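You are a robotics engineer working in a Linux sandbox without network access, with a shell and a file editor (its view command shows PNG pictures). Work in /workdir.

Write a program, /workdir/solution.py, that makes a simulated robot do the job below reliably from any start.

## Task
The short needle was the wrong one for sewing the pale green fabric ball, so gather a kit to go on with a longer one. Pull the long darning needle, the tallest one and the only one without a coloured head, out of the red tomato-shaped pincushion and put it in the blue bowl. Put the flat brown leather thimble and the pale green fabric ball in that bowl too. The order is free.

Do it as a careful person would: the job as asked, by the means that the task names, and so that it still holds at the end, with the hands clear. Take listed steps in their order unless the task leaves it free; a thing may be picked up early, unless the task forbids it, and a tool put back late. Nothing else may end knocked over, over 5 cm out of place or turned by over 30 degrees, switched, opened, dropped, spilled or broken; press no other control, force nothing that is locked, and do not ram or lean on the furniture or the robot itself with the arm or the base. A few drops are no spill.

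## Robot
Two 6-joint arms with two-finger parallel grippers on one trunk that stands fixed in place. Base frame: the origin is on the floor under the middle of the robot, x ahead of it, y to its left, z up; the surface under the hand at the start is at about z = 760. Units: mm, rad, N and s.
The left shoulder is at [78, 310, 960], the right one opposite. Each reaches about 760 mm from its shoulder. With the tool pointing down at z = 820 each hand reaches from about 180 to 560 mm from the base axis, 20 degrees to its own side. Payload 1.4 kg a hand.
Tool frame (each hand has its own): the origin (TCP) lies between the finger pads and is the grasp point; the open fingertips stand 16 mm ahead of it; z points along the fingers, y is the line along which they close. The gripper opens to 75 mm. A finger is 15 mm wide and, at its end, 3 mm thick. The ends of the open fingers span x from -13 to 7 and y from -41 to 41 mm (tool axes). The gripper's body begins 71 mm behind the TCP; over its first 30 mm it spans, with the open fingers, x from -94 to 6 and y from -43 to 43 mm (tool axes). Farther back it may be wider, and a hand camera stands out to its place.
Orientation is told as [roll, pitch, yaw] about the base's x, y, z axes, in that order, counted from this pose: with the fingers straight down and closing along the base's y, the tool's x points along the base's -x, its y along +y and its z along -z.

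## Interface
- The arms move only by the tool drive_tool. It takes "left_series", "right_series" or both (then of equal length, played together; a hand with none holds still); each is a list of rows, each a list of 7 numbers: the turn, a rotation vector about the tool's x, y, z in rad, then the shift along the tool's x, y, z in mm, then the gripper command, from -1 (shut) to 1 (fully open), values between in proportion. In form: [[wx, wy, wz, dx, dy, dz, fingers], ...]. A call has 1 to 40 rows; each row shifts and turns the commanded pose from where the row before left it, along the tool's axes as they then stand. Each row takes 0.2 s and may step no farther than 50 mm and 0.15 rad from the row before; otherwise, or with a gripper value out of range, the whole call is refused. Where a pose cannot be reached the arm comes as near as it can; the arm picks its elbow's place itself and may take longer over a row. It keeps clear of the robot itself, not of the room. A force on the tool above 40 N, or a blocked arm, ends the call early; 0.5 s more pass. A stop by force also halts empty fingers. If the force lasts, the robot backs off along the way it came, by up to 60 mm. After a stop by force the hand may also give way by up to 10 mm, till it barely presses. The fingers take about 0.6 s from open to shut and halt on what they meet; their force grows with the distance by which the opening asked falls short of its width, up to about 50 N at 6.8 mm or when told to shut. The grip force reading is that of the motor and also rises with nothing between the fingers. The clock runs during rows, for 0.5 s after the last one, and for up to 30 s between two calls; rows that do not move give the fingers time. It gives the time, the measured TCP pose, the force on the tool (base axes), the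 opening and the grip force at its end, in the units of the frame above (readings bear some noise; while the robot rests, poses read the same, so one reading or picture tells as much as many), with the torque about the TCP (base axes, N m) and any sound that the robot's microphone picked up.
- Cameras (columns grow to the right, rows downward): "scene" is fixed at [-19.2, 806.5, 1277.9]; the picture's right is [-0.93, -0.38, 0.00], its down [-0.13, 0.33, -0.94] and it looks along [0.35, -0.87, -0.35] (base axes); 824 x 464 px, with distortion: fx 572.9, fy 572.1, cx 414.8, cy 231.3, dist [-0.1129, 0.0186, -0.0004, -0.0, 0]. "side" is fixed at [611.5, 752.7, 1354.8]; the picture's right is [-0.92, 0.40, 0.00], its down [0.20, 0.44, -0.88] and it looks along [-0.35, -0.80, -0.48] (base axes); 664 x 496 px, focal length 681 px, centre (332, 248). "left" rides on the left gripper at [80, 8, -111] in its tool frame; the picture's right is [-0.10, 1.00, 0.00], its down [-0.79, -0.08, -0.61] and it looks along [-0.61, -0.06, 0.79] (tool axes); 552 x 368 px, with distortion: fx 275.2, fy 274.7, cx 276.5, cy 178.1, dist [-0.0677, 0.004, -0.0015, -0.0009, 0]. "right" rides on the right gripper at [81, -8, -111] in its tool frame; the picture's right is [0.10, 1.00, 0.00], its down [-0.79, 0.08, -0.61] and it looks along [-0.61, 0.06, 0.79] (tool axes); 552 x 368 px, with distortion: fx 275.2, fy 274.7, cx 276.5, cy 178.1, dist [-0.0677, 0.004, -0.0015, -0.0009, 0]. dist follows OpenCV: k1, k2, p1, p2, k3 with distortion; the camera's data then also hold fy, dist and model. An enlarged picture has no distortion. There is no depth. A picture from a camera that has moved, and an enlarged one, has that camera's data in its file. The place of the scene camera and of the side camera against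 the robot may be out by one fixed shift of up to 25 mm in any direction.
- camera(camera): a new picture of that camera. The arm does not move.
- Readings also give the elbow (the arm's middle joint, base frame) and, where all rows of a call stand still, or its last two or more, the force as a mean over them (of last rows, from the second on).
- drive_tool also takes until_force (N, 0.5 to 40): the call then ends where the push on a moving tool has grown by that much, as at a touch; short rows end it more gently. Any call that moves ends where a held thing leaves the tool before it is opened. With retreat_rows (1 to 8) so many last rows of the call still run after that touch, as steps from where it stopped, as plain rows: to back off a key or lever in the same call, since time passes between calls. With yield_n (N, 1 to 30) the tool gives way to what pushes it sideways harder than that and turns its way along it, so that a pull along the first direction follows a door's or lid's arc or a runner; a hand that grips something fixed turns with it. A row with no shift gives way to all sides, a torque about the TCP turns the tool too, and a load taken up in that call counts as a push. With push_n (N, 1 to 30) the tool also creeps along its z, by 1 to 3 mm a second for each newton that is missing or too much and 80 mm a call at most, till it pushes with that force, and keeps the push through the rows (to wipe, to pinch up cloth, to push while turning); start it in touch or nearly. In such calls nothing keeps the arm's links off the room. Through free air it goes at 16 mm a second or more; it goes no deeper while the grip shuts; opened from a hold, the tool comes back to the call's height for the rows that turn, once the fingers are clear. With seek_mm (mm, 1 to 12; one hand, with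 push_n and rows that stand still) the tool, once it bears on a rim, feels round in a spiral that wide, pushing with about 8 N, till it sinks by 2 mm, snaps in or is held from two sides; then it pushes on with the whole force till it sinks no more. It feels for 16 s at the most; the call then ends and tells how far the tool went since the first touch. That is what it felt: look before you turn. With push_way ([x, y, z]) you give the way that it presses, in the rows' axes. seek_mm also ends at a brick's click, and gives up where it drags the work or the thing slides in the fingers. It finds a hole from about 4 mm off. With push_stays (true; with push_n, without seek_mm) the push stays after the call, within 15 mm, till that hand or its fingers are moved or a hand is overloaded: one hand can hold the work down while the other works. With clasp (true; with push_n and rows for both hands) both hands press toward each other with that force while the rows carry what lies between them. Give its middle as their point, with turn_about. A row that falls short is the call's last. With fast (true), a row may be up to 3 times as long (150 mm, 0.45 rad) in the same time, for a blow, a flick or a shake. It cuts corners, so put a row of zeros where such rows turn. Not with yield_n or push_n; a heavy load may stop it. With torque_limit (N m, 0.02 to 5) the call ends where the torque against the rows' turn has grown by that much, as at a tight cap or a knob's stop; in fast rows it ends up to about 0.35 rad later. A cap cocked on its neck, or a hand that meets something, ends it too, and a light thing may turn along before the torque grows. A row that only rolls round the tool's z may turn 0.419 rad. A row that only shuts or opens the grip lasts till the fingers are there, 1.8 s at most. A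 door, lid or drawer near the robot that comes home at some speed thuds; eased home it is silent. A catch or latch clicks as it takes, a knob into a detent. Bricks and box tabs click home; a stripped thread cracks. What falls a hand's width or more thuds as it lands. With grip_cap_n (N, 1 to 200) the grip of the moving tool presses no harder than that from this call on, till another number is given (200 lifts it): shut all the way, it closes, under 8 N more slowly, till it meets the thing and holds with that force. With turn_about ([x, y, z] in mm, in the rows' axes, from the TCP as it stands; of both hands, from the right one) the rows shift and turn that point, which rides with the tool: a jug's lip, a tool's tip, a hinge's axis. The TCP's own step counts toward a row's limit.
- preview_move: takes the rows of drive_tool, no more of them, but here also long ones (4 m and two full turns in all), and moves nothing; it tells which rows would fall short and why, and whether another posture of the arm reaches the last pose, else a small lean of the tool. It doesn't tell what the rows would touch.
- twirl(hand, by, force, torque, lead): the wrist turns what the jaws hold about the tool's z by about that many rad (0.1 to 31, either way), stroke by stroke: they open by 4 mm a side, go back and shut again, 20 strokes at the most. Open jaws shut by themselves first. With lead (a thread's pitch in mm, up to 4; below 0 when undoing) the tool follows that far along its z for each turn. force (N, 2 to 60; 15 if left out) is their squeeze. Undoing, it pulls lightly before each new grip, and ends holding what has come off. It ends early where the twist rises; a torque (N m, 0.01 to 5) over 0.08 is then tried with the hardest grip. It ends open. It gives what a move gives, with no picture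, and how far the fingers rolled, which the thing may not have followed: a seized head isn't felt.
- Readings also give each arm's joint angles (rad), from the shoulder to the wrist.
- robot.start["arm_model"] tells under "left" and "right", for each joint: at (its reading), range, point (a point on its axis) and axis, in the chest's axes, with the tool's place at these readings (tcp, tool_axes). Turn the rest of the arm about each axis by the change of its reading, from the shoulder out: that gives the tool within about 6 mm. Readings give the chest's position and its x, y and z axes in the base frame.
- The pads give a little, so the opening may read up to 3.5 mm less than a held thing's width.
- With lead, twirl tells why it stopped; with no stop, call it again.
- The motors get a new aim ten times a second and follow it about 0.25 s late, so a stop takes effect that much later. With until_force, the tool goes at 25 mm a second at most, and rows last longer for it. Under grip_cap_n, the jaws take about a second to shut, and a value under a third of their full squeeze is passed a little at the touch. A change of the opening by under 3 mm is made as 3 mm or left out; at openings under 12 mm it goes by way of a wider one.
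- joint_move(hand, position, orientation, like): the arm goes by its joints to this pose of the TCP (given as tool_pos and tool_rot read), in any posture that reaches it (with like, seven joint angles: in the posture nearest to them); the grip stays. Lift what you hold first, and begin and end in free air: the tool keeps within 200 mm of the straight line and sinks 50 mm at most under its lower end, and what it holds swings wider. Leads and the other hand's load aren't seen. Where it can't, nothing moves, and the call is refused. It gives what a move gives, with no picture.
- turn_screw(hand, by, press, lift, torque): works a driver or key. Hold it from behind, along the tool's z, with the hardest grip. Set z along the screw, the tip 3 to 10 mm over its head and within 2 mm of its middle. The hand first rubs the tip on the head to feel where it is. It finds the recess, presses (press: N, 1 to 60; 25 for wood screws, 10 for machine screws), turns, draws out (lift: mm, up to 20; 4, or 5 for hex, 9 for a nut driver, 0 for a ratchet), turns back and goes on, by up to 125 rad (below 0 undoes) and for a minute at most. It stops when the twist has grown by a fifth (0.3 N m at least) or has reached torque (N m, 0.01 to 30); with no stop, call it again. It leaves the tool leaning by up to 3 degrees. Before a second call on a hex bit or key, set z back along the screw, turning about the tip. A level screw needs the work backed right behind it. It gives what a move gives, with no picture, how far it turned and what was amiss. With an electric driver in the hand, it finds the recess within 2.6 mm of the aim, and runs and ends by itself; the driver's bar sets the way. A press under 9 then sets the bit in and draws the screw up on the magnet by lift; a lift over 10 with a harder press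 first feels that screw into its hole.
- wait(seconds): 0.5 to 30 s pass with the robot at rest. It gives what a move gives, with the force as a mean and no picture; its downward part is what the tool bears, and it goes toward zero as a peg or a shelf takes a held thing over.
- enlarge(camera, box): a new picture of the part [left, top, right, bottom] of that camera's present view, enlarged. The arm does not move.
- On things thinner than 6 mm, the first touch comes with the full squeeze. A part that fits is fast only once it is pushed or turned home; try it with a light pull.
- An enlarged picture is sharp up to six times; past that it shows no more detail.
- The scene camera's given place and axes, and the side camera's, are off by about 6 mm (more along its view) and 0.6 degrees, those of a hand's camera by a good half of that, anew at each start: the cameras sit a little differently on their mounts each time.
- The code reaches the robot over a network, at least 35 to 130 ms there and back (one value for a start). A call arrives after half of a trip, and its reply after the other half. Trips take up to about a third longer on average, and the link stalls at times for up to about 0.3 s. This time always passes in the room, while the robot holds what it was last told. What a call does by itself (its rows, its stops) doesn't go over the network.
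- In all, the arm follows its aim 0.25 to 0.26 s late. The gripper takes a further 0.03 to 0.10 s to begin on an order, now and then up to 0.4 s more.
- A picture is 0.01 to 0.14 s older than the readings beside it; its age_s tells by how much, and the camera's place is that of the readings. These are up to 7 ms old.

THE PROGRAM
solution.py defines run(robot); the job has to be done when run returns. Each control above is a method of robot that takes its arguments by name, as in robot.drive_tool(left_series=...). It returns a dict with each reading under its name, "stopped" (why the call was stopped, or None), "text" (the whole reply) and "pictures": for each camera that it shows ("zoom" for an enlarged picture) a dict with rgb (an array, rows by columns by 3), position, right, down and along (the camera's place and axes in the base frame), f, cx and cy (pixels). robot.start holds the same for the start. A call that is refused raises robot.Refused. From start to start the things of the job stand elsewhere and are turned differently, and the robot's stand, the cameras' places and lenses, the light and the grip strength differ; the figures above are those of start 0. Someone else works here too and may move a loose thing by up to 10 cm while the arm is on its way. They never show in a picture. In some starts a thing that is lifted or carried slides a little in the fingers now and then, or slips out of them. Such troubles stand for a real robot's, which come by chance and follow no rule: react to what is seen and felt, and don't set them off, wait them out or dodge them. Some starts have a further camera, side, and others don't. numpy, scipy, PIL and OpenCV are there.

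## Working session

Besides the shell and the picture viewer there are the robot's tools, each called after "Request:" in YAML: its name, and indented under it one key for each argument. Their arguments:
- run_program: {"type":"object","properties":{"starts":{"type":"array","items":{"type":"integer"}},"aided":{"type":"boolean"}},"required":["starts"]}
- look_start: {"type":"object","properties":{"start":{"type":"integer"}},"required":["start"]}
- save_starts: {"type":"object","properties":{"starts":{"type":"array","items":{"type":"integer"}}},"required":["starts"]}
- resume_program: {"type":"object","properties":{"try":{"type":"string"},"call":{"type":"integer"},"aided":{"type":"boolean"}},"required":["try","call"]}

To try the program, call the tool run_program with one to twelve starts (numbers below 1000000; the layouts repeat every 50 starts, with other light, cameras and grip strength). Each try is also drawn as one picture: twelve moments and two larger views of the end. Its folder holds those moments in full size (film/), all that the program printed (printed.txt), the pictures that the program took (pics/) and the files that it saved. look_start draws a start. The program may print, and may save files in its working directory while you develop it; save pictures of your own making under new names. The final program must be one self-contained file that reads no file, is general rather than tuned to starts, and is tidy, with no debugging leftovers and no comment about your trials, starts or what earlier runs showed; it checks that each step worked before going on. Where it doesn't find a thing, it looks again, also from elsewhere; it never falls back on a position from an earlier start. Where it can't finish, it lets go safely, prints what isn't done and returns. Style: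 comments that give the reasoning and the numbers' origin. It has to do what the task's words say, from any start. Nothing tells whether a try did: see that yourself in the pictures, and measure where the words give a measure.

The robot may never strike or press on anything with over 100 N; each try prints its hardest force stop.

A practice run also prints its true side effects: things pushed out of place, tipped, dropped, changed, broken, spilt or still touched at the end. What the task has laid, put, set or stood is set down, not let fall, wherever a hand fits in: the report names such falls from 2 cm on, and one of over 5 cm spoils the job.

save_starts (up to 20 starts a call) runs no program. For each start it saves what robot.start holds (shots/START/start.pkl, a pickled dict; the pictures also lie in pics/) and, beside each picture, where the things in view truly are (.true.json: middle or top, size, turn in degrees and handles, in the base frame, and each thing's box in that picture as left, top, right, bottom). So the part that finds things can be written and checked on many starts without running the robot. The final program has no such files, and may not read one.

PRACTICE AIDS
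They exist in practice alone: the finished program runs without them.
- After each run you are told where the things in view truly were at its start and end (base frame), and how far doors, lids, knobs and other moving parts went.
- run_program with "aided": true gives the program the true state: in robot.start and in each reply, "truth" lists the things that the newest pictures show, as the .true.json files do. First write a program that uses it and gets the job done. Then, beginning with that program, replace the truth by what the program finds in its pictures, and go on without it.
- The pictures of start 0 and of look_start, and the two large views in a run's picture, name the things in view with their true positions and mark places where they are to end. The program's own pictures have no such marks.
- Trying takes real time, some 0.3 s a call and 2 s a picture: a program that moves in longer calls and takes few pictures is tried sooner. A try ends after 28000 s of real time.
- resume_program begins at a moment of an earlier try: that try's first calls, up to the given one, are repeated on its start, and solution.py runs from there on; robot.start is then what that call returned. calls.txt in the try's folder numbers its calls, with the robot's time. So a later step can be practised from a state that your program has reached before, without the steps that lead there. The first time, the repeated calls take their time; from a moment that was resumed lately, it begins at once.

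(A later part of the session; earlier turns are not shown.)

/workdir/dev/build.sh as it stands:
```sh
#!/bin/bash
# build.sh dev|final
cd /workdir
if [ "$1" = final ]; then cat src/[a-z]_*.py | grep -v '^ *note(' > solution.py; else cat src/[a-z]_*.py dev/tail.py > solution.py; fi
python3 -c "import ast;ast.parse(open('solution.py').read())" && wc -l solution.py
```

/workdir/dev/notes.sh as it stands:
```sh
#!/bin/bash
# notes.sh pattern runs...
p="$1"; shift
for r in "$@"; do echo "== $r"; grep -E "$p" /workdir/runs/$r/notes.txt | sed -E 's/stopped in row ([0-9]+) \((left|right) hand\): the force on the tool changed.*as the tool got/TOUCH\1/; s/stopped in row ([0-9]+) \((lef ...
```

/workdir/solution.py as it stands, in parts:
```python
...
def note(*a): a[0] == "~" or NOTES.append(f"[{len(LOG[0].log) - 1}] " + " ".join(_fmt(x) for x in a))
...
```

Request:
run_program:
  starts: [2,20,29]
  aided: true

```text
start 2: the program ran to its end; ended at 94 s after 62 calls; force stops 0; side effects: none; picture: runs/058_start2/film.png
truly, at the start (base frame, mm): scrap bowl middle [403.0, 94.0, 782.0], turned 48.0 degrees; leather thimble middle [490.0, -228.0, 766.0], turned -144.0 degrees; fabric ball middle [430.0, -80.0, 775.0], turned -90.0 degrees
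truly, at the end (base frame, mm): long darning needle middle [402.0, 90.0, 767.0], turned 163.0 degrees; scrap bowl middle [403.0, 94.0, 782.0], turned 48.0 degrees; leather thimble middle [490.0, -228.0, 766.0], turned -144.0 degrees; fabric ball middle [430.0, -80.0, 775.0], turned -90.0 degrees; glass-headed pin middle [550.0, 189.0, 804.0], turned 37.0 degrees; glass-headed pin middle [543.0, 208.0, 802.0], turned -15.0 degrees; glass-headed pin middle [565.0, 178.0, 802.0], turned 88.0 degrees; glass-headed pin middle [558.0, 220.0, 804.0], turned -66.0 degrees; glass-headed pin middle [582.0, 188.0, 804.0], turned 139.0 degrees; pincushion middle [567.0, 201.0, 782.0], turned 97.0 degrees; glass-headed pin middle [589.0, 206.0, 802.0], turned -169.0 degrees; frosted craft mat middle [785.0, 150.0, 765.0], turned -90.0 degrees; stray fabric scrap middle [810.0, 126.0, 766.0], its own corners [[799.0, 131.0, 766.0], [796.0, 125.0, 766.0], [828.0, 120.0, 766.0], [817.0, 129.0, 766.0]], 100% lying open
truly, parts that move: bail of the pot of finished beads turns from 0 (shut) to 165 (open) degrees: -0 at the start, -0 to -0 on the way, -0 at the end; sewing box lid turns from 0 (shut) to 93 (open) degrees: -0 at the start, -0 to -0 on the way, -0 at the end

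start 20: the program ran to its end; ended at 145 s after 94 calls; force stops 0; side effects: none; picture: runs/058_start20/film.png
truly, at the start (base frame, mm): scrap bowl middle [364.0, 32.0, 782.0], turned -166.0 degrees; leather thimble middle [443.0, -231.0, 766.0], turned -128.0 degrees; fabric ball middle [380.0, -130.0, 775.0], turned -90.0 degrees; finished fabric bead middle [605.0, 479.0, 777.0], turned -90.0 degrees; pot of finished beads middle [630.0, 465.0, 790.0], turned 10.0 degrees; finished fabric bead middle [630.0, 436.0, 777.0], turned -90.0 degrees; finished fabric bead middle [630.0, 465.0, 777.0], turned -90.0 degrees; finished fabric bead middle [630.0, 493.0, 777.0], turned -90.0 degrees; pincushion middle [520.0, 150.0, 782.0], turned 90.0 degrees; finished fabric bead middle [655.0, 450.0, 777.0], turned -90.0 degrees; finished fabric bead middle [655.0, 479.0, 777.0], turned -90.0 degrees; bail of the pot of finished beads middle [680.0, 474.0, 822.0], turned to -0.0 degrees (shut 0.0, open 165.0); sewing box lid middle [691.0, -281.0, 813.0], turned to -0.0 degrees (shut 0.0, open 93.0)
truly, at the end (base frame, mm): long darning needle middle [367.0, 33.0, 767.0], turned -149.0 degrees; scrap bowl middle [364.0, 32.0, 782.0], turned -166.0 degrees; leather thimble middle [443.0, -231.0, 766.0], turned -128.0 degrees; fabric ball middle [380.0, -130.0, 775.0], turned -90.0 degrees; glass-headed pin middle [495.0, 146.0, 804.0], turned 33.0 degrees; glass-headed pin middle [510.0, 133.0, 802.0], turned 84.0 degrees; glass-headed pin middle [490.0, 164.0, 802.0], turned -19.0 degrees; glass-headed pin middle [527.0, 142.0, 804.0], turned 136.0 degrees; glass-headed pin middle [506.0, 176.0, 804.0], turned -70.0 degrees; pincushion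 middle [513.0, 156.0, 782.0], turned 93.0 degrees; glass-headed pin middle [536.0, 159.0, 802.0], turned -173.0 degrees; stray fabric scrap middle [684.0, -9.0, 766.0], its own corners [[678.0, 5.0, 766.0], [677.0, -17.0, 766.0], [689.0, -18.0, 766.0], [690.0, -7.0, 766.0]], 100% lying open; frosted craft mat middle [735.0, 100.0, 765.0], turned -90.0 degrees; stray fabric scrap middle [760.0, 76.0, 766.0], its own corners [[749.0, 81.0, 766.0], [746.0, 75.0, 766.0], [778.0, 70.0, 766.0], [767.0, 79.0, 766.0]], 100% lying open; fabric scrap middle [745.0, -74.0, 766.0], its own corners [[736.0, -69.0, 767.0], [734.0, -78.0, 766.0], [753.0, -79.0, 766.0], [759.0, -70.0, 766.0]], 100% lying open; fabric scrap middle [749.0, -66.0, 766.0], its own corners [[740.0, -61.0, 766.0], [737.0, -71.0, 766.0], [760.0, -72.0, 766.0], [760.0, -61.0, 766.0]], 100% lying open
truly, parts that move: bail of the pot of finished beads turns from 0 (shut) to 165 (open) degrees: -0 at the start, -0 to -0 on the way, -0 at the end; sewing box lid turns from 0 (shut) to 93 (open) degrees: -0 at the start, -0 to -0 on the way, -0 at the end
needle, attempt 1: the needle did not come with the fingers

start 29: the program ran to its end; ended at 116 s after 81 calls; force stops 0; side effects: none; picture: runs/058_start29/film.png
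truly, at the start (base frame, mm): scrap bowl middle [308.0, 113.0, 782.0], turned 14.0 degrees; leather thimble middle [404.0, -118.0, 766.0], turned -40.0 degrees; fabric ball middle [330.0, -80.0, 775.0], turned -90.0 degrees; pot of finished beads middle [580.0, 515.0, 790.0], turned 10.0 degrees; sewing box lid middle [642.0, -231.0, 813.0], turned to -0.0 degrees (shut 0.0, open 93.0); finished fabric bead middle [580.0, 486.0, 777.0], turned -90.0 degrees; finished fabric bead middle [580.0, 515.0, 777.0], turned -90.0 degrees; finished fabric bead middle [580.0, 543.0, 777.0], turned -90.0 degrees; pincushion middle [470.0, 200.0, 782.0], turned 90.0 degrees; sewing box middle [642.0, -231.0, 785.0], turned -91.0 degrees; finished fabric bead middle [605.0, 501.0, 777.0], turned -90.0 degrees; finished fabric bead middle [605.0, 529.0, 777.0], turned -90.0 degrees; bail of the pot of finished beads middle [630.0, 524.0, 822.0], turned to -0.0 degrees (shut 0.0, open 165.0); stray fabric scrap middle [634.0, 41.0, 766.0], its own corners [[628.0, 55.0, 766.0], [627.0, 33.0, 766.0], [639.0, 32.0, 766.0], [640.0, 43.0, 766.0]], 100% lying open; fabric scrap middle [680.0, -26.0, 766.0], its own corners [[677.0, -21.0, 766.0], [675.0, -31.0, 766.0], [682.0, -34.0, 766.0], [685.0, -20.0, 767.0]], 100% lying open
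truly, at the end (base frame, mm): long darning needle middle [307.0, 111.0, 767.0], turned -158.0 degrees; scrap bowl middle [308.0, 113.0, 782.0], turned 14.0 degrees; leather thimble middle [404.0, -118.0, 766.0], turned -40.0 degrees; fabric ball middle [330.0, -80.0, 775.0], turned -90.0 degrees; glass-headed pin middle [449.0, 190.0, 804.0], turned 34.0 degrees; glass-headed pin middle [444.0, 209.0, 802.0], turned -18.0 degrees; glass-headed pin middle [464.0, 178.0, 802.0], turned 85.0 degrees; glass-headed pin middle [459.0, 221.0, 804.0], turned -69.0 degrees; glass-headed pin middle [481.0, 188.0, 804.0], turned 137.0 degrees; pincushion middle [466.0, 201.0, 782.0], turned 94.0 degrees; glass-headed pin middle [489.0, 205.0, 802.0], turned -172.0 degrees; stray fabric scrap middle [634.0, 41.0, 766.0], its own corners [[628.0, 55.0, 766.0], [627.0, 33.0, 766.0], [639.0, 32.0, 766.0], [640.0, 43.0, 766.0]], 100% lying open; frosted craft mat middle [685.0, 150.0, 765.0], turned -90.0 degrees; top drawer of the notions chest middle [681.0, -410.0, 945.0], slid to 0.0 (shut 0.0, open 140.0); second drawer of the notions chest middle [681.0, -410.0, 889.0], slid to 0.0 (shut 0.0, open 140.0); lid of the recipe box middle [696.0, -396.0, 1001.0], turned to -0.0 degrees (shut 0.0, open 110.0)
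truly, parts that move: sewing box lid turns from 0 (shut) to 93 (open) degrees: -0 at the start, -0 to -0 on the way, -0 at the end; bail of the pot of finished beads turns from 0 (shut) to 165 (open) degrees: -0 at the start, -0 to -0 on the way, -0 at the end; top drawer of the notions chest slides from 0 (shut) to 140 (open) mm: 0 at the start, 0 to 0 on the way, 0 at the end; second drawer of the notions chest slides from 0 (shut) to 140 (open) mm: 0 at the start, 0 to 0 on the way, 0 at the end; lid of the recipe box turns from 0 (shut) to 110 (open) degrees: -0 at the start, -0 to -0 on the way, -0 at the end; third drawer of the notions chest slides from 0 (shut) to 140 (open) mm: 0 at the start, 0 to 0 on the way, 0 at the end
needle, attempt 1: the needle did not come with the fingers
```

```bash
cd /workdir && dev/notes.sh 'EXP|standing|scaled|in hand|TROUBLE' $(ls runs | grep 058_) | cut -c1-110; dev/build.sh final; awk 'length>112{print FILENAME": "FNR": "length}' solution.py; grep -c "note(" solution.py; rm -rf dev/src_059; cp -r src dev/src_059; cp solution.py dev/solution_059.py
```

```text
== 058_start2
[10] EXP forced blind
[22] standing 0.97 18.99 [17.6 26.9 57.5]
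[22] scaled [586.8 230.8 840. ] 4.47
[32] in hand (0.92)
[41] standing 0.75 17.97 [-16.    6.4  68. ]
[52] in hand (0.07 0.81)
[56] in hand (0.04 0.05)
[62] EXP brought True
== 058_start20
[10] EXP forced miss
[22] standing 0.99 19.84 [23.9 23.3 62. ]
[22] scaled [539.  172.1 840. ] -6.04
[33] in hand (0.24)
[42] standing 0.98 19.04 [17.4 29.8 61.5]
[42] scaled [537.4 172.4 840. ] -7.15
[42] TROUBLE needle the needle did not come with the fingers
[54] standing 0.98 20.24 [29.3 22.2 61. ]
[54] scaled [539.5 172.3 840. ] -5.93
[67] in hand (0.81)
[78] in hand (0.04 0.89)
[82] in hand (0.03 0.88)
[86] in hand (0.04 0.89)
[94] EXP brought True
== 058_start29
[10] EXP forced miss
[22] standing 1.00 20.94 [17.7 27.8 55.5]
[22] scaled [491.8 229.7 840. ] 8.70
[33] in hand (0.10)
[42] standing 1.00 20.78 [20.7 26.9 56. ]
[42] scaled [491.1 229.8 840. ] 8.21
[42] TROUBLE needle the needle did not come with the fingers
[54] standing 1.00 20.19 [16.9 27.1 56.5]
[54] scaled [490.9 229.7 840. ] 7.32
[64] in hand (0.96)
[75] in hand (0.01 0.05)
[81] EXP brought True
1576 solution.py
0
```

Request:
run_program:
  starts: [324,325,326,327,328,329,330,331,332,333,334,345]

```text
start 324: the program ran to its end; ended at 202 s after 137 calls; force stops 0; side effects: none; picture: runs/059_start324/film.png
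truly, at the start (base frame, mm): long darning needle middle [483.0, 119.0, 811.0], turned -124.0 degrees; scrap bowl middle [439.0, -66.0, 782.0], turned 172.0 degrees; leather thimble middle [337.0, -289.0, 766.0], turned -66.0 degrees; fabric ball middle [330.0, -180.0, 775.0], turned -90.0 degrees; pot of finished beads middle [580.0, 415.0, 790.0], turned 10.0 degrees; finished fabric bead middle [580.0, 415.0, 777.0], turned -90.0 degrees; finished fabric bead middle [580.0, 386.0, 777.0], turned -90.0 degrees; finished fabric bead middle [580.0, 443.0, 777.0], turned -90.0 degrees; bail of the pot of finished beads middle [630.0, 424.0, 822.0], turned to -0.0 degrees (shut 0.0, open 165.0); finished fabric bead middle [605.0, 401.0, 777.0], turned -90.0 degrees; finished fabric bead middle [605.0, 429.0, 777.0], turned -90.0 degrees; sewing box lid middle [641.0, -331.0, 813.0], turned to -0.0 degrees (shut 0.0, open 93.0); sewing box middle [642.0, -331.0, 785.0], turned -91.0 degrees; pincushion middle [470.0, 100.0, 782.0], turned 90.0 degrees; stray fabric scrap middle [634.0, -59.0, 766.0], its own corners [[628.0, -45.0, 766.0], [627.0, -67.0, 766.0], [639.0, -68.0, 766.0], [640.0, -57.0, 766.0]], 100% lying open; fabric scrap middle [680.0, -126.0, 766.0], its own corners [[677.0, -121.0, 766.0], [675.0, -131.0, 766.0], [682.0, -134.0, 766.0], [685.0, -120.0, 767.0]], 100% lying open
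truly, at the end (base frame, mm): long darning needle middle [434.0, -68.0, 767.0], turned -129.0 degrees; scrap bowl middle [439.0, -66.0, 782.0], turned 172.0 degrees; leather thimble middle [447.0, -72.0, 774.0], turned -77.0 degrees; fabric ball middle [418.0, -69.0, 782.0], turned -119.0 degrees; pot of finished beads middle [580.0, 415.0, 790.0], turned 10.0 degrees; bail of the pot of finished beads middle [630.0, 424.0, 822.0], turned to -0.0 degrees (shut 0.0, open 165.0); pincushion middle [467.0, 106.0, 782.0], turned 96.0 degrees; sewing box lid middle [641.0, -331.0, 813.0], turned to -0.0 degrees (shut 0.0, open 93.0); glass-headed pin middle [482.0, 93.0, 804.0], turned 139.0 degrees; glass-headed pin middle [466.0, 83.0, 802.0], turned 88.0 degrees; top drawer of the notions chest middle [681.0, -510.0, 945.0], slid to 0.0 (shut 0.0, open 140.0); sewing box middle [642.0, -331.0, 785.0], turned -91.0 degrees; lid of the recipe box middle [696.0, -496.0, 1001.0], turned to -0.0 degrees (shut 0.0, open 110.0); second drawer of the notions chest middle [681.0, -510.0, 889.0], slid to 0.0 (shut 0.0, open 140.0); flat box for recipe sheets middle [698.0, -496.0, 994.0], turned -90.0 degrees
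truly, parts that move: bail of the pot of finished beads turns from 0 (shut) to 165 (open) degrees: -0 at the start, -0 to -0 on the way, -0 at the end; sewing box lid turns from 0 (shut) to 93 (open) degrees: -0 at the start, -0 to -0 on the way, -0 at the end; top drawer of the notions chest slides from 0 (shut) to 140 (open) mm: 0 at the start, 0 to 0 on the way, 0 at the end; lid of the recipe box turns from 0 (shut) to 110 (open) degrees: -0 at the start, -0 to -0 on the way, -0 at the end; second drawer of the notions chest slides from 0 (shut) to 140 (open) mm: 0 at the start, 0 to 0 on the way, 0 at the end; third drawer of the notions chest slides from 0 (shut) to 140 (open) mm: 0 at the start, 0 to 0 on the way, 0 at the end
All three things are in the bowl.

start 325: the program ran to its end; ended at 208 s after 139 calls; force stops 0; side effects: none; picture: runs/059_start325/film.png
truly, at the start (base frame, mm): long darning needle middle [533.0, 169.0, 811.0], turned -124.0 degrees; scrap bowl middle [393.0, 75.0, 782.0], turned 71.0 degrees; leather thimble middle [416.0, -75.0, 766.0], turned -173.0 degrees; fabric ball middle [380.0, -130.0, 775.0], turned -90.0 degrees; pincushion middle [520.0, 150.0, 782.0], turned 90.0 degrees; pot of finished beads middle [630.0, 465.0, 790.0], turned 10.0 degrees; finished fabric bead middle [630.0, 465.0, 777.0], turned -90.0 degrees; finished fabric bead middle [630.0, 436.0, 777.0], turned -90.0 degrees; finished fabric bead middle [630.0, 493.0, 777.0], turned -90.0 degrees
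truly, at the end (base frame, mm): long darning needle middle [388.0, 84.0, 767.0], turned -174.0 degrees; scrap bowl middle [393.0, 75.0, 782.0], turned 71.0 degrees; leather thimble middle [382.0, 88.0, 776.0], turned 140.0 degrees; fabric ball middle [418.0, 78.0, 785.0], turned -135.0 degrees; glass-headed pin middle [493.0, 163.0, 802.0], turned -17.0 degrees; glass-headed pin middle [508.0, 175.0, 804.0], turned -69.0 degrees; glass-headed pin middle [498.0, 145.0, 804.0], turned 34.0 degrees; pincushion middle [515.0, 156.0, 782.0], turned 94.0 degrees; glass-headed pin middle [538.0, 160.0, 802.0], turned -172.0 degrees; glass-headed pin middle [513.0, 133.0, 802.0], turned 85.0 degrees; glass-headed pin middle [530.0, 142.0, 804.0], turned 137.0 degrees; pot of finished beads middle [630.0, 465.0, 790.0], turned 10.0 degrees
truly, parts that move: sewing box lid turns from 0 (shut) to 93 (open) degrees: -0 at the start, -0 to -0 on the way, -0 at the end
All three things are in the bowl.

start 326: the program ran to its end; ended at 231 s after 153 calls; force stops 0; side effects: long darning needle was let fall 2 cm into its place; leather thimble was let fall 5 cm into its place; picture: runs/059_start326/film.png
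truly, at the start (base frame, mm): scrap bowl middle [527.0, 58.0, 782.0], turned -47.0 degrees; leather thimble middle [531.0, -60.0, 766.0], turned -171.0 degrees; fabric ball middle [430.0, -80.0, 775.0], turned -90.0 degrees
truly, at the end (base frame, mm): long darning needle middle [531.0, 62.0, 767.0], turned -114.0 degrees; scrap bowl middle [527.0, 58.0, 782.0], turned -47.0 degrees; leather thimble middle [535.0, 43.0, 771.0], turned -143.0 degrees; fabric ball middle [529.0, 75.0, 782.0], turned -71.0 degrees; glass-headed pin middle [546.0, 215.0, 802.0], turned -16.0 degrees; glass-headed pin middle [560.0, 227.0, 804.0], turned -68.0 degrees; glass-headed pin middle [551.0, 196.0, 804.0], turned 35.0 degrees; glass-headed pin middle [567.0, 184.0, 802.0], turned 86.0 degrees; pincushion middle [568.0, 208.0, 782.0], turned 95.0 degrees; glass-headed pin middle [591.0, 212.0, 802.0], turned -171.0 degrees; glass-headed pin middle [583.0, 194.0, 804.0], turned 138.0 degrees
truly, parts that move: sewing box lid turns from 0 (shut) to 93 (open) degrees: -0 at the start, -0 to -0 on the way, -0 at the end
thimble, attempt 1: the thimble is not in the fingers
All three things are in the bowl.

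start 327: the program ran to its end; ended at 221 s after 151 calls; force stops 0; side effects: none; picture: runs/059_start327/film.png
truly, at the start (base frame, mm): scrap bowl middle [424.0, 50.0, 782.0], turned 26.0 degrees; leather thimble middle [433.0, -84.0, 766.0], turned -78.0 degrees; fabric ball middle [330.0, -80.0, 775.0], turned -90.0 degrees; pot of finished beads middle [580.0, 515.0, 790.0], turned 10.0 degrees; finished fabric bead middle [580.0, 486.0, 777.0], turned -90.0 degrees; finished fabric bead middle [580.0, 515.0, 777.0], turned -90.0 degrees; finished fabric bead middle [580.0, 543.0, 777.0], turned -90.0 degrees; finished fabric bead middle [605.0, 501.0, 777.0], turned -90.0 degrees; pincushion middle [470.0, 200.0, 782.0], turned 90.0 degrees; finished fabric bead middle [605.0, 529.0, 777.0], turned -90.0 degrees; bail of the pot of finished beads middle [630.0, 524.0, 822.0], turned to -0.0 degrees (shut 0.0, open 165.0)
truly, at the end (base frame, mm): long darning needle middle [427.0, 52.0, 767.0], turned -155.0 degrees; scrap bowl middle [424.0, 50.0, 782.0], turned 26.0 degrees; leather thimble middle [436.0, 47.0, 774.0], turned -66.0 degrees; fabric ball middle [408.0, 51.0, 783.0], turned -94.0 degrees; glass-headed pin middle [460.0, 222.0, 804.0], turned -70.0 degrees; glass-headed pin middle [450.0, 191.0, 804.0], turned 33.0 degrees; glass-headed pin middle [490.0, 206.0, 802.0], turned -172.0 degrees; glass-headed pin middle [465.0, 179.0, 802.0], turned 85.0 degrees; pincushion middle [467.0, 202.0, 782.0], turned 93.0 degrees; glass-headed pin middle [482.0, 188.0, 804.0], turned 136.0 degrees; pot of finished beads middle [580.0, 515.0, 790.0], turned 10.0 degrees; thread spool middle [568.0, -590.0, 797.0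], turned -90.0 degrees; top drawer of the notions chest middle [682.0, -410.0, 945.0], slid to 0.0 (shut 0.0, open 140.0); second drawer of the notions chest middle [682.0, -410.0, 889.0], slid to 0.0 (shut 0.0, open 140.0); lid of the recipe box middle [697.0, -396.0, 1001.0], turned to -0.0 degrees (shut 0.0, open 110.0); flat box for recipe sheets middle [698.0, -396.0, 994.0], turned -90.0 degrees
truly, parts that move: bail of the pot of finished beads turns from 0 (shut) to 165 (open) degrees: -0 at the start, -0 to -0 on the way, -0 at the end; top drawer of the notions chest slides from 0 (shut) to 140 (open) mm: 0 at the start, 0 to 0 on the way, 0 at the end; second drawer of the notions chest slides from 0 (shut) to 140 (open) mm: 0 at the start, 0 to 0 on the way, 0 at the end; lid of the recipe box turns from 0 (shut) to 110 (open) degrees: -0 at the start, -0 to -0 on the way, -0 at the end; third drawer of the notions chest slides from 0 (shut) to 140 (open) mm: 0 at the start, 0 to 0 on the way, 0 at the end; sewing box lid turns from 0 (shut) to 93 (open) degrees: -0 at the start, -0 to -0 on the way, -0 at the end
All three things are in the bowl.

start 328: the program ran to its end; ended at 212 s after 147 calls; force stops 0; side effects: long darning needle was let fall 2 cm into its place; picture: runs/059_start328/film.png
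truly, at the start (base frame, mm): scrap bowl middle [408.0, -50.0, 782.0], turned -155.0 degrees; leather thimble middle [463.0, -271.0, 766.0], turned -178.0 degrees; fabric ball middle [380.0, -180.0, 775.0], turned -90.0 degrees; finished fabric bead middle [605.0, 429.0, 777.0], turned -90.0 degrees; pot of finished beads middle [630.0, 415.0, 790.0], turned 10.0 degrees; finished fabric bead middle [630.0, 415.0, 777.0], turned -90.0 degrees; finished fabric bead middle [630.0, 443.0, 777.0], turned -90.0 degrees; finished fabric bead middle [630.0, 386.0, 777.0], turned -90.0 degrees; pincushion middle [520.0, 100.0, 782.0], turned 90.0 degrees; finished fabric bead middle [655.0, 429.0, 777.0], turned -90.0 degrees; finished fabric bead middle [655.0, 400.0, 777.0], turned -90.0 degrees; bail of the pot of finished beads middle [680.0, 424.0, 822.0], turned to -0.0 degrees (shut 0.0, open 165.0)
truly, at the end (base frame, mm): long darning needle middle [410.0, -41.0, 767.0], turned -150.0 degrees; scrap bowl middle [408.0, -50.0, 782.0], turned -155.0 degrees; leather thimble middle [401.0, -37.0, 774.0], turned -163.0 degrees; fabric ball middle [401.0, -61.0, 784.0], turned -62.0 degrees; finished fabric bead middle [605.0, 429.0, 777.0], turned -90.0 degrees; pot of finished beads middle [630.0, 415.0, 790.0], turned 10.0 degrees; glass-headed pin middle [494.0, 98.0, 804.0], turned 26.0 degrees; finished fabric bead middle [630.0, 415.0, 777.0], turned -90.0 degrees; finished fabric bead middle [630.0, 443.0, 777.0], turned -90.0 degrees; pincushion middle [513.0, 106.0, 782.0], turned 86.0 degrees; glass-headed pin middle [507.0, 84.0, 802.0], turned 77.0 degrees; glass-headed pin middle [536.0, 106.0, 802.0], turned -180.0 degrees; finished fabric bead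 middle [655.0, 429.0, 777.0], turned -90.0 degrees; glass-headed pin middle [525.0, 91.0, 804.0], turned 129.0 degrees; bail of the pot of finished beads middle [680.0, 424.0, 822.0], turned to -0.0 degrees (shut 0.0, open 165.0)
truly, parts that move: bail of the pot of finished beads turns from 0 (shut) to 165 (open) degrees: -0 at the start, -0 to -0 on the way, -0 at the end; sewing box lid turns from 0 (shut) to 93 (open) degrees: -0 at the start, -0 to -0 on the way, -0 at the end
All three things are in the bowl.

start 329: the program ran to its end; ended at 209 s after 142 calls; force stops 0; side effects: none; picture: runs/059_start329/film.png
truly, at the start (base frame, mm): scrap bowl middle [308.0, 113.0, 782.0], turned 14.0 degrees; leather thimble middle [404.0, -118.0, 766.0], turned -40.0 degrees; fabric ball middle [330.0, -80.0, 775.0], turned -90.0 degrees; pincushion middle [470.0, 200.0, 782.0], turned 90.0 degrees; stray fabric scrap middle [634.0, 41.0, 766.0], its own corners [[628.0, 55.0, 766.0], [627.0, 33.0, 766.0], [639.0, 32.0, 766.0], [640.0, 43.0, 766.0]], 100% lying open; frosted craft mat middle [685.0, 150.0, 765.0], turned -90.0 degrees; pot of finished beads middle [580.0, 515.0, 790.0], turned 10.0 degrees; finished fabric bead middle [580.0, 515.0, 777.0], turned -90.0 degrees
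truly, at the end (base frame, mm): long darning needle middle [315.0, 113.0, 767.0], turned -143.0 degrees; scrap bowl middle [308.0, 113.0, 782.0], turned 14.0 degrees; leather thimble middle [318.0, 114.0, 774.0], turned -38.0 degrees; fabric ball middle [283.0, 112.0, 784.0], turned -39.0 degrees; glass-headed pin middle [444.0, 212.0, 802.0], turned -20.0 degrees; glass-headed pin middle [459.0, 223.0, 804.0], turned -71.0 degrees; glass-headed pin middle [449.0, 193.0, 804.0], turned 32.0 degrees; glass-headed pin middle [463.0, 180.0, 802.0], turned 83.0 degrees; glass-headed pin middle [489.0, 206.0, 802.0], turned -174.0 degrees; pincushion middle [466.0, 204.0, 782.0], turned 92.0 degrees; glass-headed pin middle [480.0, 189.0, 804.0], turned 135.0 degrees; pot of finished beads middle [580.0, 515.0, 790.0], turned 10.0 degrees; top drawer of the notions chest middle [681.0, -410.0, 945.0], slid to 0.0 (shut 0.0, open 140.0); bail of the pot of finished beads middle [630.0, 524.0, 822.0], turned to -0.0 degrees (shut 0.0, open 165.0); second drawer of the notions chest middle [681.0, -410.0, 889.0], slid to 0.0 (shut 0.0, open 140.0); bobbin on the winder middle [568.0, -665.0, 818.0], turned -90.0 degrees
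truly, parts that move: top drawer of the notions chest slides from 0 (shut) to 140 (open) mm: 0 at the start, 0 to 0 on the way, 0 at the end; second drawer of the notions chest slides from 0 (shut) to 140 (open) mm: 0 at the start, 0 to 0 on the way, 0 at the end; third drawer of the notions chest slides from 0 (shut) to 140 (open) mm: 0 at the start, 0 to 0 on the way, 0 at the end; sewing box lid turns from 0 (shut) to 93 (open) degrees: -0 at the start, -0 to -0 on the way, -0 at the end; lid of the recipe box turns from 0 (shut) to 110 (open) degrees: -0 at the start, -0 to -0 on the way, -0 at the end; bail of the pot of finished beads turns from 0 (shut) to 165 (open) degrees: -0 at the start, -0 to -0 on the way, -0 at the end; bail of the small aluminium pot turns from 0 (shut) to 165 (open) degrees: -0 at the start, -0 to -0 on the way, -0 at the end
All three things are in the bowl.

start 330: the program ran to its end; ended at 212 s after 148 calls; force stops 0; side effects: none; picture: runs/059_start330/film.png
truly, at the start (base frame, mm): scrap bowl middle [391.0, 58.0, 782.0], turned 64.0 degrees; leather thimble middle [488.0, -153.0, 766.0], turned 5.0 degrees; fabric ball middle [380.0, -130.0, 775.0], turned -90.0 degrees; pot of finished beads middle [630.0, 465.0, 790.0], turned 10.0 degrees; finished fabric bead middle [630.0, 465.0, 777.0], turned -90.0 degrees; finished fabric bead middle [630.0, 436.0, 777.0], turned -90.0 degrees; finished fabric bead middle [630.0, 493.0, 777.0], turned -90.0 degrees; pincushion middle [520.0, 150.0, 782.0], turned 90.0 degrees; finished fabric bead middle [655.0, 450.0, 777.0], turned -90.0 degrees; finished fabric bead middle [655.0, 479.0, 777.0], turned -90.0 degrees; bail of the pot of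 finished beads middle [680.0, 474.0, 822.0], turned to -0.0 degrees (shut 0.0, open 165.0)
truly, at the end (base frame, mm): long darning needle middle [390.0, 61.0, 767.0], turned -142.0 degrees; scrap bowl middle [393.0, 58.0, 782.0], turned 67.0 degrees; leather thimble middle [388.0, 64.0, 775.0], turned 12.0 degrees; fabric ball middle [416.0, 56.0, 783.0], turned -135.0 degrees; glass-headed pin middle [493.0, 162.0, 802.0], turned -17.0 degrees; glass-headed pin middle [508.0, 174.0, 804.0], turned -69.0 degrees; glass-headed pin middle [499.0, 143.0, 804.0], turned 34.0 degrees; pincushion middle [516.0, 154.0, 782.0], turned 94.0 degrees; glass-headed pin middle [539.0, 158.0, 802.0], turned -171.0 degrees; glass-headed pin middle [514.0, 131.0, 802.0], turned 86.0 degrees; glass-headed pin middle [531.0, 141.0, 804.0], turned 137.0 degrees
truly, parts that move: bail of the pot of finished beads turns from 0 (shut) to 165 (open) degrees: -0 at the start, -0 to -0 on the way, -0 at the end; sewing box lid turns from 0 (shut) to 93 (open) degrees: -0 at the start, -0 to -0 on the way, -0 at the end
All three things are in the bowl.

start 331: the program ran to its end; ended at 212 s after 149 calls; force stops 0; side effects: long darning needle was let fall 2 cm into its place; picture: runs/059_start331/film.png
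truly, at the start (base frame, mm): scrap bowl middle [351.0, 13.0, 782.0], turned -61.0 degrees; leather thimble middle [406.0, -239.0, 766.0], turned -88.0 degrees; fabric ball middle [380.0, -130.0, 775.0], turned -90.0 degrees; pot of finished beads middle [630.0, 465.0, 790.0], turned 10.0 degrees; finished fabric bead middle [630.0, 436.0, 777.0], turned -90.0 degrees; finished fabric bead middle [630.0, 465.0, 777.0], turned -90.0 degrees; finished fabric bead middle [630.0, 493.0, 777.0], turned -90.0 degrees; finished fabric bead middle [655.0, 451.0, 777.0], turned -90.0 degrees; finished fabric bead middle [655.0, 479.0, 777.0], turned -90.0 degrees; pincushion middle [520.0, 150.0, 782.0], turned 90.0 degrees; bail of the pot of finished beads middle [680.0, 474.0, 822.0], turned to -0.0 degrees (shut 0.0, open 165.0)
truly, at the end (base frame, mm): long darning needle middle [349.0, 21.0, 767.0], turned -152.0 degrees; scrap bowl middle [351.0, 13.0, 782.0], turned -61.0 degrees; leather thimble middle [347.0, 10.0, 774.0], turned -74.0 degrees; fabric ball middle [368.0, 26.0, 783.0], turned -127.0 degrees; glass-headed pin middle [494.0, 162.0, 802.0], turned -20.0 degrees; glass-headed pin middle [499.0, 143.0, 804.0], turned 32.0 degrees; pincushion middle [516.0, 153.0, 782.0], turned 92.0 degrees; glass-headed pin middle [513.0, 130.0, 802.0], turned 83.0 degrees; glass-headed pin middle [539.0, 156.0, 802.0], turned -174.0 degrees; glass-headed pin middle [530.0, 139.0, 804.0], turned 135.0 degrees
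truly, parts that move: bail of the pot of finished beads turns from 0 (shut) to 165 (open) degrees: -0 at the start, -0 to -0 on the way, -0 at the end; sewing box lid turns from 0 (shut) to 93 (open) degrees: -0 at the start, -0 to -0 on the way, -0 at the end; second drawer of the notions chest slides from 0 (shut) to 140 (open) mm: 0 at the start, 0 to 0 on the way, 0 at the end; third drawer of the notions chest slides from 0 (shut) to 140 (open) mm: 0 at the start, 0 to 0 on the way, 0 at the end; bottom drawer of the notions chest slides from 0 (shut) to 140 (open) mm: 0 at the start, 0 to 0 on the way, 0 at the end
All three things are in the bowl.

start 332: the program ran to its end; ended at 290 s after 196 calls; force stops 0; side effects: none; picture: runs/059_start332/film.png
truly, at the start (base frame, mm): scrap bowl middle [331.0, 35.0, 782.0], turned -103.0 degrees; leather thimble middle [529.0, -127.0, 766.0], turned -98.0 degrees; fabric ball middle [380.0, -80.0, 775.0], turned -90.0 degrees; pot of finished beads middle [630.0, 515.0, 790.0], turned 10.0 degrees; finished fabric bead middle [630.0, 515.0, 777.0], turned -90.0 degrees; pincushion middle [520.0, 200.0, 782.0], turned 90.0 degrees; finished fabric bead middle [630.0, 543.0, 777.0], turned -90.0 degrees; sewing box lid middle [692.0, -231.0, 813.0], turned to -0.0 degrees (shut 0.0, open 93.0)
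truly, at the end (base frame, mm): long darning needle middle [339.0, 30.0, 767.0], turned -161.0 degrees; scrap bowl middle [331.0, 35.0, 782.0], turned -103.0 degrees; leather thimble middle [337.0, 23.0, 771.0], turned -109.0 degrees; fabric ball middle [312.0, 25.0, 783.0], turned -79.0 degrees; glass-headed pin middle [514.0, 178.0, 802.0], turned 85.0 degrees; pincushion middle [516.0, 202.0, 782.0], turned 94.0 degrees; pot of finished beads middle [630.0, 515.0, 790.0], turned 10.0 degrees; thread spool middle [618.0, -590.0, 797.0], turned -90.0 degrees
truly, parts that move: sewing box lid turns from 0 (shut) to 93 (open) degrees: -0 at the start, -0 to -0 on the way, -0 at the end; top drawer of the notions chest slides from 0 (shut) to 140 (open) mm: 0 at the start, 0 to 0 on the way, 0 at the end; lid of the recipe box turns from 0 (shut) to 110 (open) degrees: -0 at the start, -0 to -0 on the way, -0 at the end; bail of the small aluminium pot turns from 0 (shut) to 165 (open) degrees: -0 at the start, -0 to -0 on the way, -0 at the end
thimble, attempt 1: the fingers did not close on the thimble
All three things are in the bowl.

start 333: the program ran to its end; ended at 221 s after 151 calls; force stops 0; side effects: none; picture: runs/059_start333/film.png
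truly, at the start (base frame, mm): scrap bowl middle [400.0, 39.0, 782.0], turned 167.0 degrees; leather thimble middle [478.0, -111.0, 766.0], turned -8.0 degrees; fabric ball middle [380.0, -130.0, 775.0], turned -90.0 degrees; pot of finished beads middle [630.0, 465.0, 790.0], turned 10.0 degrees; pincushion middle [520.0, 150.0, 782.0], turned 90.0 degrees; finished fabric bead middle [630.0, 465.0, 777.0], turned -90.0 degrees; finished fabric bead middle [630.0, 436.0, 777.0], turned -90.0 degrees; finished fabric bead middle [630.0, 493.0, 777.0], turned -90.0 degrees; finished fabric bead middle [655.0, 450.0, 777.0], turned -90.0 degrees; finished fabric bead middle [655.0, 479.0, 777.0], turned -90.0 degrees; bail of the pot of finished beads middle [680.0, 474.0, 822.0], turned to -0.0 degrees (shut 0.0, open 165.0); sewing box lid middle [691.0, -281.0, 813.0], turned to -0.0 degrees (shut 0.0, open 93.0)
truly, at the end (base frame, mm): long darning needle middle [397.0, 42.0, 767.0], turned -149.0 degrees; scrap bowl middle [400.0, 41.0, 782.0], turned 167.0 degrees; leather thimble middle [390.0, 39.0, 774.0], turned 9.0 degrees; fabric ball middle [424.0, 44.0, 784.0], turned -122.0 degrees; glass-headed pin middle [491.0, 167.0, 802.0], turned -22.0 degrees; glass-headed pin middle [507.0, 177.0, 804.0], turned -74.0 degrees; glass-headed pin middle [494.0, 148.0, 804.0], turned 29.0 degrees; glass-headed pin middle [508.0, 135.0, 802.0], turned 80.0 degrees; pincushion middle [513.0, 158.0, 782.0], turned 89.0 degrees; glass-headed pin middle [536.0, 159.0, 802.0], turned -177.0 degrees; glass-headed pin middle [526.0, 143.0, 804.0], turned 132.0 degrees
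truly, parts that move: bail of the pot of finished beads turns from 0 (shut) to 165 (open) degrees: -0 at the start, -0 to -0 on the way, -0 at the end; sewing box lid turns from 0 (shut) to 93 (open) degrees: -0 at the start, -0 to -0 on the way, -0 at the end
All three things are in the bowl.

start 334: the program ran to its end; ended at 198 s after 137 calls; force stops 0; side effects: none; picture: runs/059_start334/film.png
truly, at the start (base frame, mm): scrap bowl middle [391.0, 24.0, 782.0], turned -109.0 degrees; leather thimble middle [501.0, -142.0, 766.0], turned -45.0 degrees; fabric ball middle [380.0, -130.0, 775.0], turned -90.0 degrees; pot of finished beads middle [630.0, 465.0, 790.0], turned 10.0 degrees; finished fabric bead middle [630.0, 465.0, 777.0], turned -90.0 degrees; finished fabric bead middle [630.0, 436.0, 777.0], turned -90.0 degrees; finished fabric bead middle [630.0, 493.0, 777.0], turned -90.0 degrees; pincushion middle [520.0, 150.0, 782.0], turned 90.0 degrees; finished fabric bead middle [655.0, 450.0, 777.0], turned -90.0 degrees; finished fabric bead middle [655.0, 479.0, 777.0], turned -90.0 degrees; bail of the pot of finished beads middle [680.0, 474.0, 822.0], turned to -0.0 degrees (shut 0.0, open 165.0)
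truly, at the end (base frame, mm): long darning needle middle [391.0, 17.0, 767.0], turned -165.0 degrees; scrap bowl middle [391.0, 24.0, 782.0], turned -109.0 degrees; leather thimble middle [391.0, 19.0, 774.0], turned -44.0 degrees; fabric ball middle [410.0, 36.0, 783.0], turned -101.0 degrees; glass-headed pin middle [494.0, 163.0, 802.0], turned -19.0 degrees; glass-headed pin middle [509.0, 174.0, 804.0], turned -70.0 degrees; glass-headed pin middle [499.0, 144.0, 804.0], turned 32.0 degrees; pincushion middle [516.0, 155.0, 782.0], turned 92.0 degrees; glass-headed pin middle [513.0, 132.0, 802.0], turned 84.0 degrees; glass-headed pin middle [539.0, 158.0, 802.0], turned -173.0 degrees; glass-headed pin middle [530.0, 141.0, 804.0], turned 135.0 degrees
truly, parts that move: bail of the pot of finished beads turns from 0 (shut) to 165 (open) degrees: -0 at the start, -0 to -0 on the way, -0 at the end; sewing box lid turns from 0 (shut) to 93 (open) degrees: -0 at the start, -0 to -0 on the way, -0 at the end
All three things are in the bowl.

start 345: the program ran to its end; ended at 363 s after 234 calls; force stops 0; side effects: none; picture: runs/059_start345/film.png
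truly, at the start (base frame, mm): scrap bowl middle [204.0, 221.0, 793.0], turned 68.0 degrees; leather thimble middle [392.0, 153.0, 766.0], turned 149.0 degrees; fabric ball middle [325.0, 141.0, 775.0], turned -45.0 degrees; glass-headed pin middle [240.0, 420.0, 802.0], turned 126.0 degrees; glass-headed pin middle [247.0, 438.0, 804.0], turned 178.0 degrees; pincushion middle [227.0, 439.0, 782.0], turned 135.0 degrees; glass-headed pin middle [242.0, 456.0, 802.0], turned -131.0 degrees; stray fabric scrap middle [455.0, 441.0, 766.0], its own corners [[440.0, 448.0, 766.0], [456.0, 431.0, 766.0], [465.0, 439.0, 766.0], [458.0, 448.0, 766.0]], 100% lying open; frosted craft mat middle [413.0, 555.0, 765.0], turned -45.0 degrees; stray fabric scrap middle [448.0, 556.0, 766.0], its own corners [[437.0, 552.0, 766.0], [439.0, 545.0, 766.0], [465.0, 564.0, 766.0], [451.0, 563.0, 766.0]], 100% lying open; fabric scrap middle [544.0, 440.0, 766.0], its own corners [[534.0, 437.0, 767.0], [538.0, 429.0, 766.0], [553.0, 442.0, 766.0], [551.0, 452.0, 766.0]], 100% lying open; fabric scrap middle [541.0, 448.0, 766.0], its own corners [[531.0, 445.0, 766.0], [536.0, 435.0, 766.0], [552.0, 451.0, 766.0], [545.0, 460.0, 766.0]], 100% lying open; fabric scrap middle [540.0, 467.0, 766.0], its own corners [[529.0, 474.0, 766.0], [544.0, 457.0, 766.0], [547.0, 460.0, 766.0], [540.0, 479.0, 767.0]], 100% lying open; fabric scrap middle [548.0, 477.0, 766.0], its own corners [[542.0, 471.0, 766.0], [550.0, 468.0, 766.0], [555.0, 481.0, 766.0], [547.0, 487.0, 766.0]], 100% lying open; stray fabric scrap middle [508.0, 550.0, 766.0], its own corners [[498.0, 547.0, 766.0], [498.0, 547.0, 766.0], [521.0, 548.0, 766.0], [503.0, 557.0, 766.0]], 100% lying open; stray fabric scrap middle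 [547.0, 511.0, 766.0], its own corners [[538.0, 509.0, 766.0], [546.0, 501.0, 766.0], [555.0, 513.0, 766.0], [547.0, 519.0, 766.0]], 100% lying open
truly, at the end (base frame, mm): long darning needle middle [204.0, 228.0, 774.0], turned -147.0 degrees; scrap bowl middle [209.0, 220.0, 791.0], turned 66.0 degrees; leather thimble middle [203.0, 214.0, 780.0], turned -161.0 degrees; fabric ball middle [179.0, 222.0, 786.0], turned -13.0 degrees; pincushion middle [221.0, 439.0, 782.0], turned 140.0 degrees; stray fabric scrap middle [455.0, 441.0, 766.0], its own corners [[440.0, 448.0, 766.0], [456.0, 431.0, 766.0], [465.0, 439.0, 766.0], [458.0, 448.0, 766.0]], 100% lying open; frosted craft mat middle [413.0, 555.0, 765.0], turned -45.0 degrees; stray fabric scrap middle [448.0, 556.0, 766.0], its own corners [[437.0, 552.0, 766.0], [439.0, 545.0, 766.0], [465.0, 564.0, 766.0], [451.0, 563.0, 766.0]], 100% lying open; thread spool middle [451.0, 619.0, 791.0], turned 179.0 degrees; fabric scrap middle [541.0, 448.0, 766.0], its own corners [[531.0, 445.0, 766.0], [536.0, 435.0, 766.0], [552.0, 451.0, 766.0], [545.0, 460.0, 766.0]], 100% lying open; fabric scrap middle [540.0, 467.0, 766.0], its own corners [[529.0, 474.0, 766.0], [544.0, 457.0, 766.0], [547.0, 460.0, 766.0], [540.0, 479.0, 767.0]], 100% lying open; fabric scrap middle [548.0, 477.0, 766.0], its own corners [[542.0, 471.0, 766.0], [550.0, 468.0, 766.0], [555.0, 481.0, 766.0], [547.0, 487.0, 766.0]], 100% lying open; small aluminium pot middle [620.0, 471.0, 796.0], turned -40.0 degrees; pot of finished beads middle [81.0, 739.0, 790.0], turned 55.0 degrees; sewing box lid middle [652.0, 255.0, 813.0], turned to -0.0 degrees (shut 0.0, open 93.0); bail of the pot of finished beads middle [110.0, 780.0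, 822.0], turned to -0.0 degrees (shut 0.0, open 165.0)
truly, parts that move: sewing box lid turns from 0 (shut) to 93 (open) degrees: -0 at the start, -0 to -0 on the way, -0 at the end; bail of the small aluminium pot turns from 0 (shut) to 165 (open) degrees: -0 at the start, -0 to -0 on the way, -0 at the end; bail of the pot of finished beads turns from 0 (shut) to 165 (open) degrees: -0 at the start, -0 to -0 on the way, -0 at the end; top drawer of the notions chest slides from 0 (shut) to 140 (open) mm: 0 at the start, 0 to 0 on the way, 0 at the end; second drawer of the notions chest slides from 0 (shut) to 140 (open) mm: 0 at the start, 0 to 0 on the way, 0 at the end; third drawer of the notions chest slides from 0 (shut) to 140 (open) mm: 0 at the start, 0 to 0 on the way, 0 at the end; bottom drawer of the notions chest slides from 0 (shut) to 140 (open) mm: 0 at the start, 0 to 0 on the way, 0 at the end
All three things are in the bowl.
```

```bash
cd /workdir && grep -n -i "left the tool\|thud\|sound" runs/059_start326/calls.txt | head; sed -n 66,92p runs/059_start326/calls.txt | cut -c1-200; ls runs/059_start326
```

```text
66 103.0 s drive_tool
67 105.8 s drive_tool
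68 107.0 s wait
69 107.1 s camera
70 108.7 s drive_tool
71 109.8 s wait
72 110.0 s camera
73 111.8 s drive_tool
74 112.9 s wait
75 113.0 s camera
76 115.4 s drive_tool
77 116.6 s wait
78 116.7 s camera
79 118.8 s drive_tool
80 119.9 s wait
81 120.0 s camera
82 124.5 s drive_tool
83 125.6 s wait
84 125.7 s camera
85 128.1 s drive_tool
86 129.3 s drive_tool
87 130.4 s wait
88 130.6 s camera
89 134.1 s drive_tool
90 135.9 s drive_tool
91 137.1 s wait
92 137.2 s camera
calls.txt
film
film.png
pics
printed.txt
solution.py
```

View /workdir/runs/059_start326/film.png

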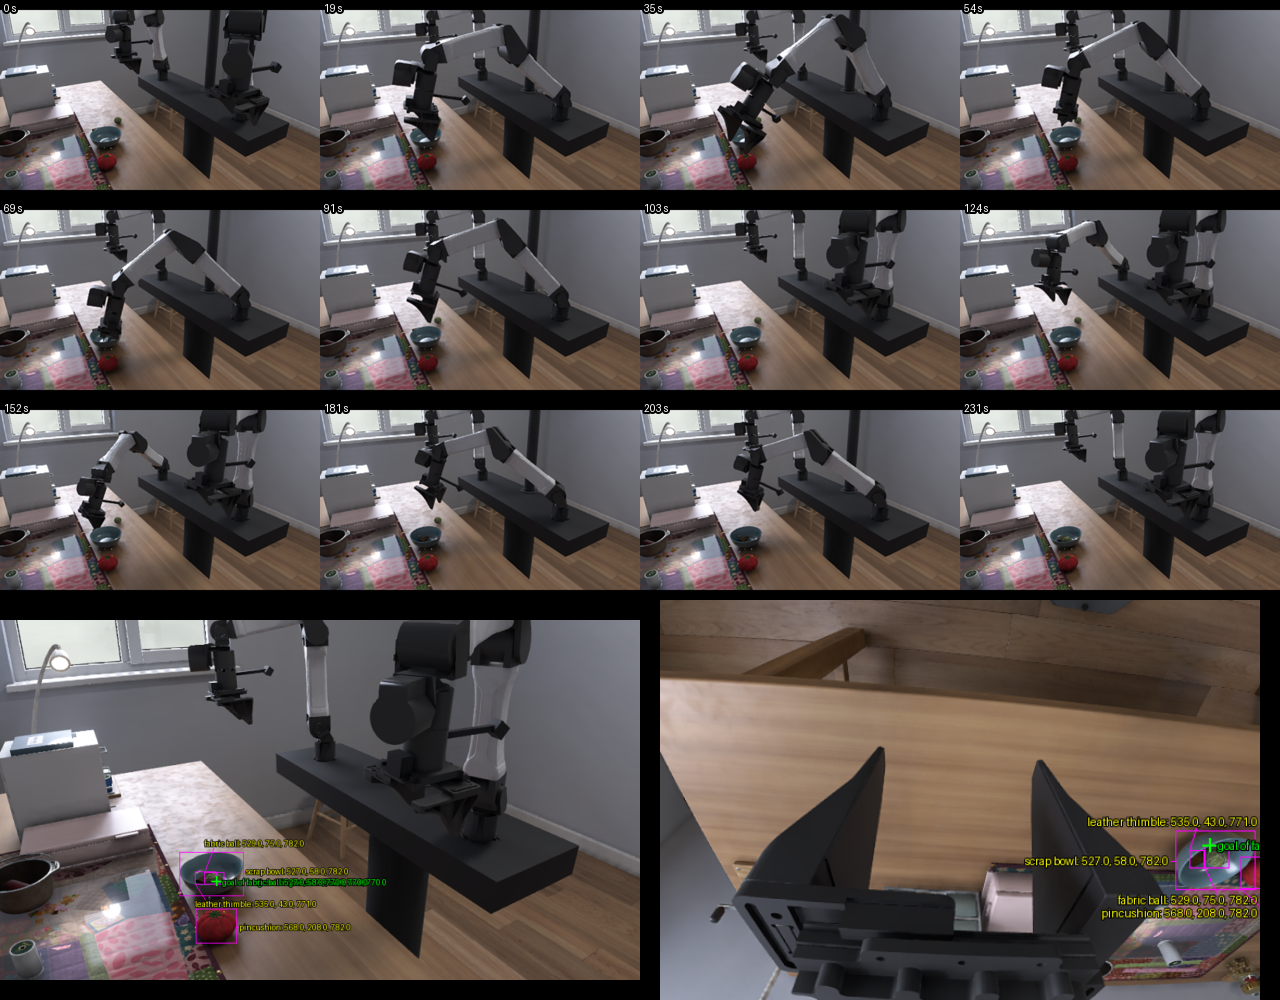

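```bash
cd /workdir && sed -n 93,116p runs/059_start326/calls.txt | tr '\n' ';'; echo; ls runs/059_start326/pics/*.png | xargs -n1 basename | tr '\n' ' '; echo; ls runs/059_start332/pics/*.png | xargs -n1 basename | tr '\n' ' '; echo; sed -n 78,135p runs/059_start332/calls.txt | sed 's/drive_tool/d/' | tr '\n' ';'; cat dev/tilep.py
```

```text
93 138.4 s drive_tool;94 139.8 s drive_tool;95 140.9 s drive_tool;96 141.9 s drive_tool;97 142.9 s drive_tool;98 144.2 s drive_tool;99 145.4 s drive_tool;100 146.6 s drive_tool;101 147.8 s drive_tool;102 149.3 s drive_tool;103 152.1 s drive_tool;104 154.7 s drive_tool;105 155.8 s wait;106 155.9 s camera;107 160.2 s drive_tool;108 161.5 s drive_tool;109 166.9 s drive_tool;110 171.2 s drive_tool;111 172.3 s wait;112 172.4 s camera;113 173.7 s wait;114 173.8 s camera;115 176.3 s drive_tool;116 177.5 s wait;
000_left.png 000_right.png 000_scene.png 000_side.png 005_left.png 008_left.png 012_left.png 016_left.png 019_zoom.png 023_zoom.png 026_zoom.png 031_zoom.png 039_zoom.png 043_left.png 048_left.png 053_zoom.png 058_zoom.png 063_zoom.png 072_left.png 074_zoom.png 078_left.png 080_left.png 085_right.png 089_right.png 092_right.png 096_right.png 099_right.png 103_right.png 107_right.png 112_right.png 128_right.png 136_left.png 138_left.png 141_left.png 146_left.png 150_left.png 163_left.png 166_left.png 171_left.png 178_left.png 181_left.png 
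000_left.png 000_right.png 000_scene.png 000_side.png 005_left.png 008_left.png 012_left.png 016_left.png 019_zoom.png 023_zoom.png 026_zoom.png 031_zoom.png 039_zoom.png 043_left.png 048_left.png 052_zoom.png 058_left.png 060_zoom.png 065_right.png 069_right.png 072_right.png 076_right.png 081_right.png 086_right.png 102_right.png 107_right.png 124_right.png 128_right.png 133_right.png 148_right.png 153_right.png 166_right.png 170_right.png 174_right.png 182_right.png 184_right.png 187_right.png 192_right.png 196_right.png 209_right.png 213_right.png 217_right.png 225_right.png 227_right.png 
78 121.3 s d;79 122.5 s d;80 124.5 s d;81 126.0 s d;82 127.2 s d;83 128.4 s wait;84 128.5 s camera;85 132.0 s d;86 133.8 s d;87 134.9 s wait;88 135.1 s camera;89 136.4 s d;90 137.8 s d;91 138.8 s d;92 140.1 s d;93 141.3 s d;94 142.5 s d;95 143.8 s d;96 145.3 s d;97 148.9 s d;98 150.8 s d;99 152.4 s d;100 156.1 s d;101 157.2 s wait;102 157.3 s camera;103 161.6 s d;104 162.9 s d;105 164.0 s wait;106 164.1 s camera;107 167.7 s d;108 169.5 s d;109 170.7 s wait;110 170.8 s camera;111 172.0 s d;112 173.0 s d;113 174.0 s d;114 175.2 s d;115 176.2 s d;116 177.4 s d;117 178.7 s d;118 179.9 s d;119 181.1 s d;120 183.0 s d;121 184.1 s d;122 185.3 s d;123 186.5 s wait;124 186.6 s camera;125 190.2 s d;126 192.1 s d;127 193.2 s wait;128 193.3 s camera;129 194.6 s d;130 195.8 s d;131 197.0 s d;132 198.3 s d;133 199.5 s d;134 200.7 s d;135 202.0 s d;import sys, cv2, numpy as np
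cols, scale, run = int(sys.argv[1]), float(sys.argv[2]), sys.argv[3]
ims=[]
for n in sys.argv[4:]:
    im=cv2.imread(f'{run}/pics/{n}.png'); im=cv2.resize(im,(int(552*scale),int(368*scale)),interpolation=cv2.INTER_CUBIC)
    cv2.putText(im,n,(5,im.shape[0]-8),0,0.6,(0,255,255),2); ims.append(im)
while len(ims)%cols: ims.append(ims[0]*0)
cv2.imwrite('dev/m.png',np.vstack([np.hstack(ims[i:i+cols]) for i in range(0,len(ims),cols)]))
```

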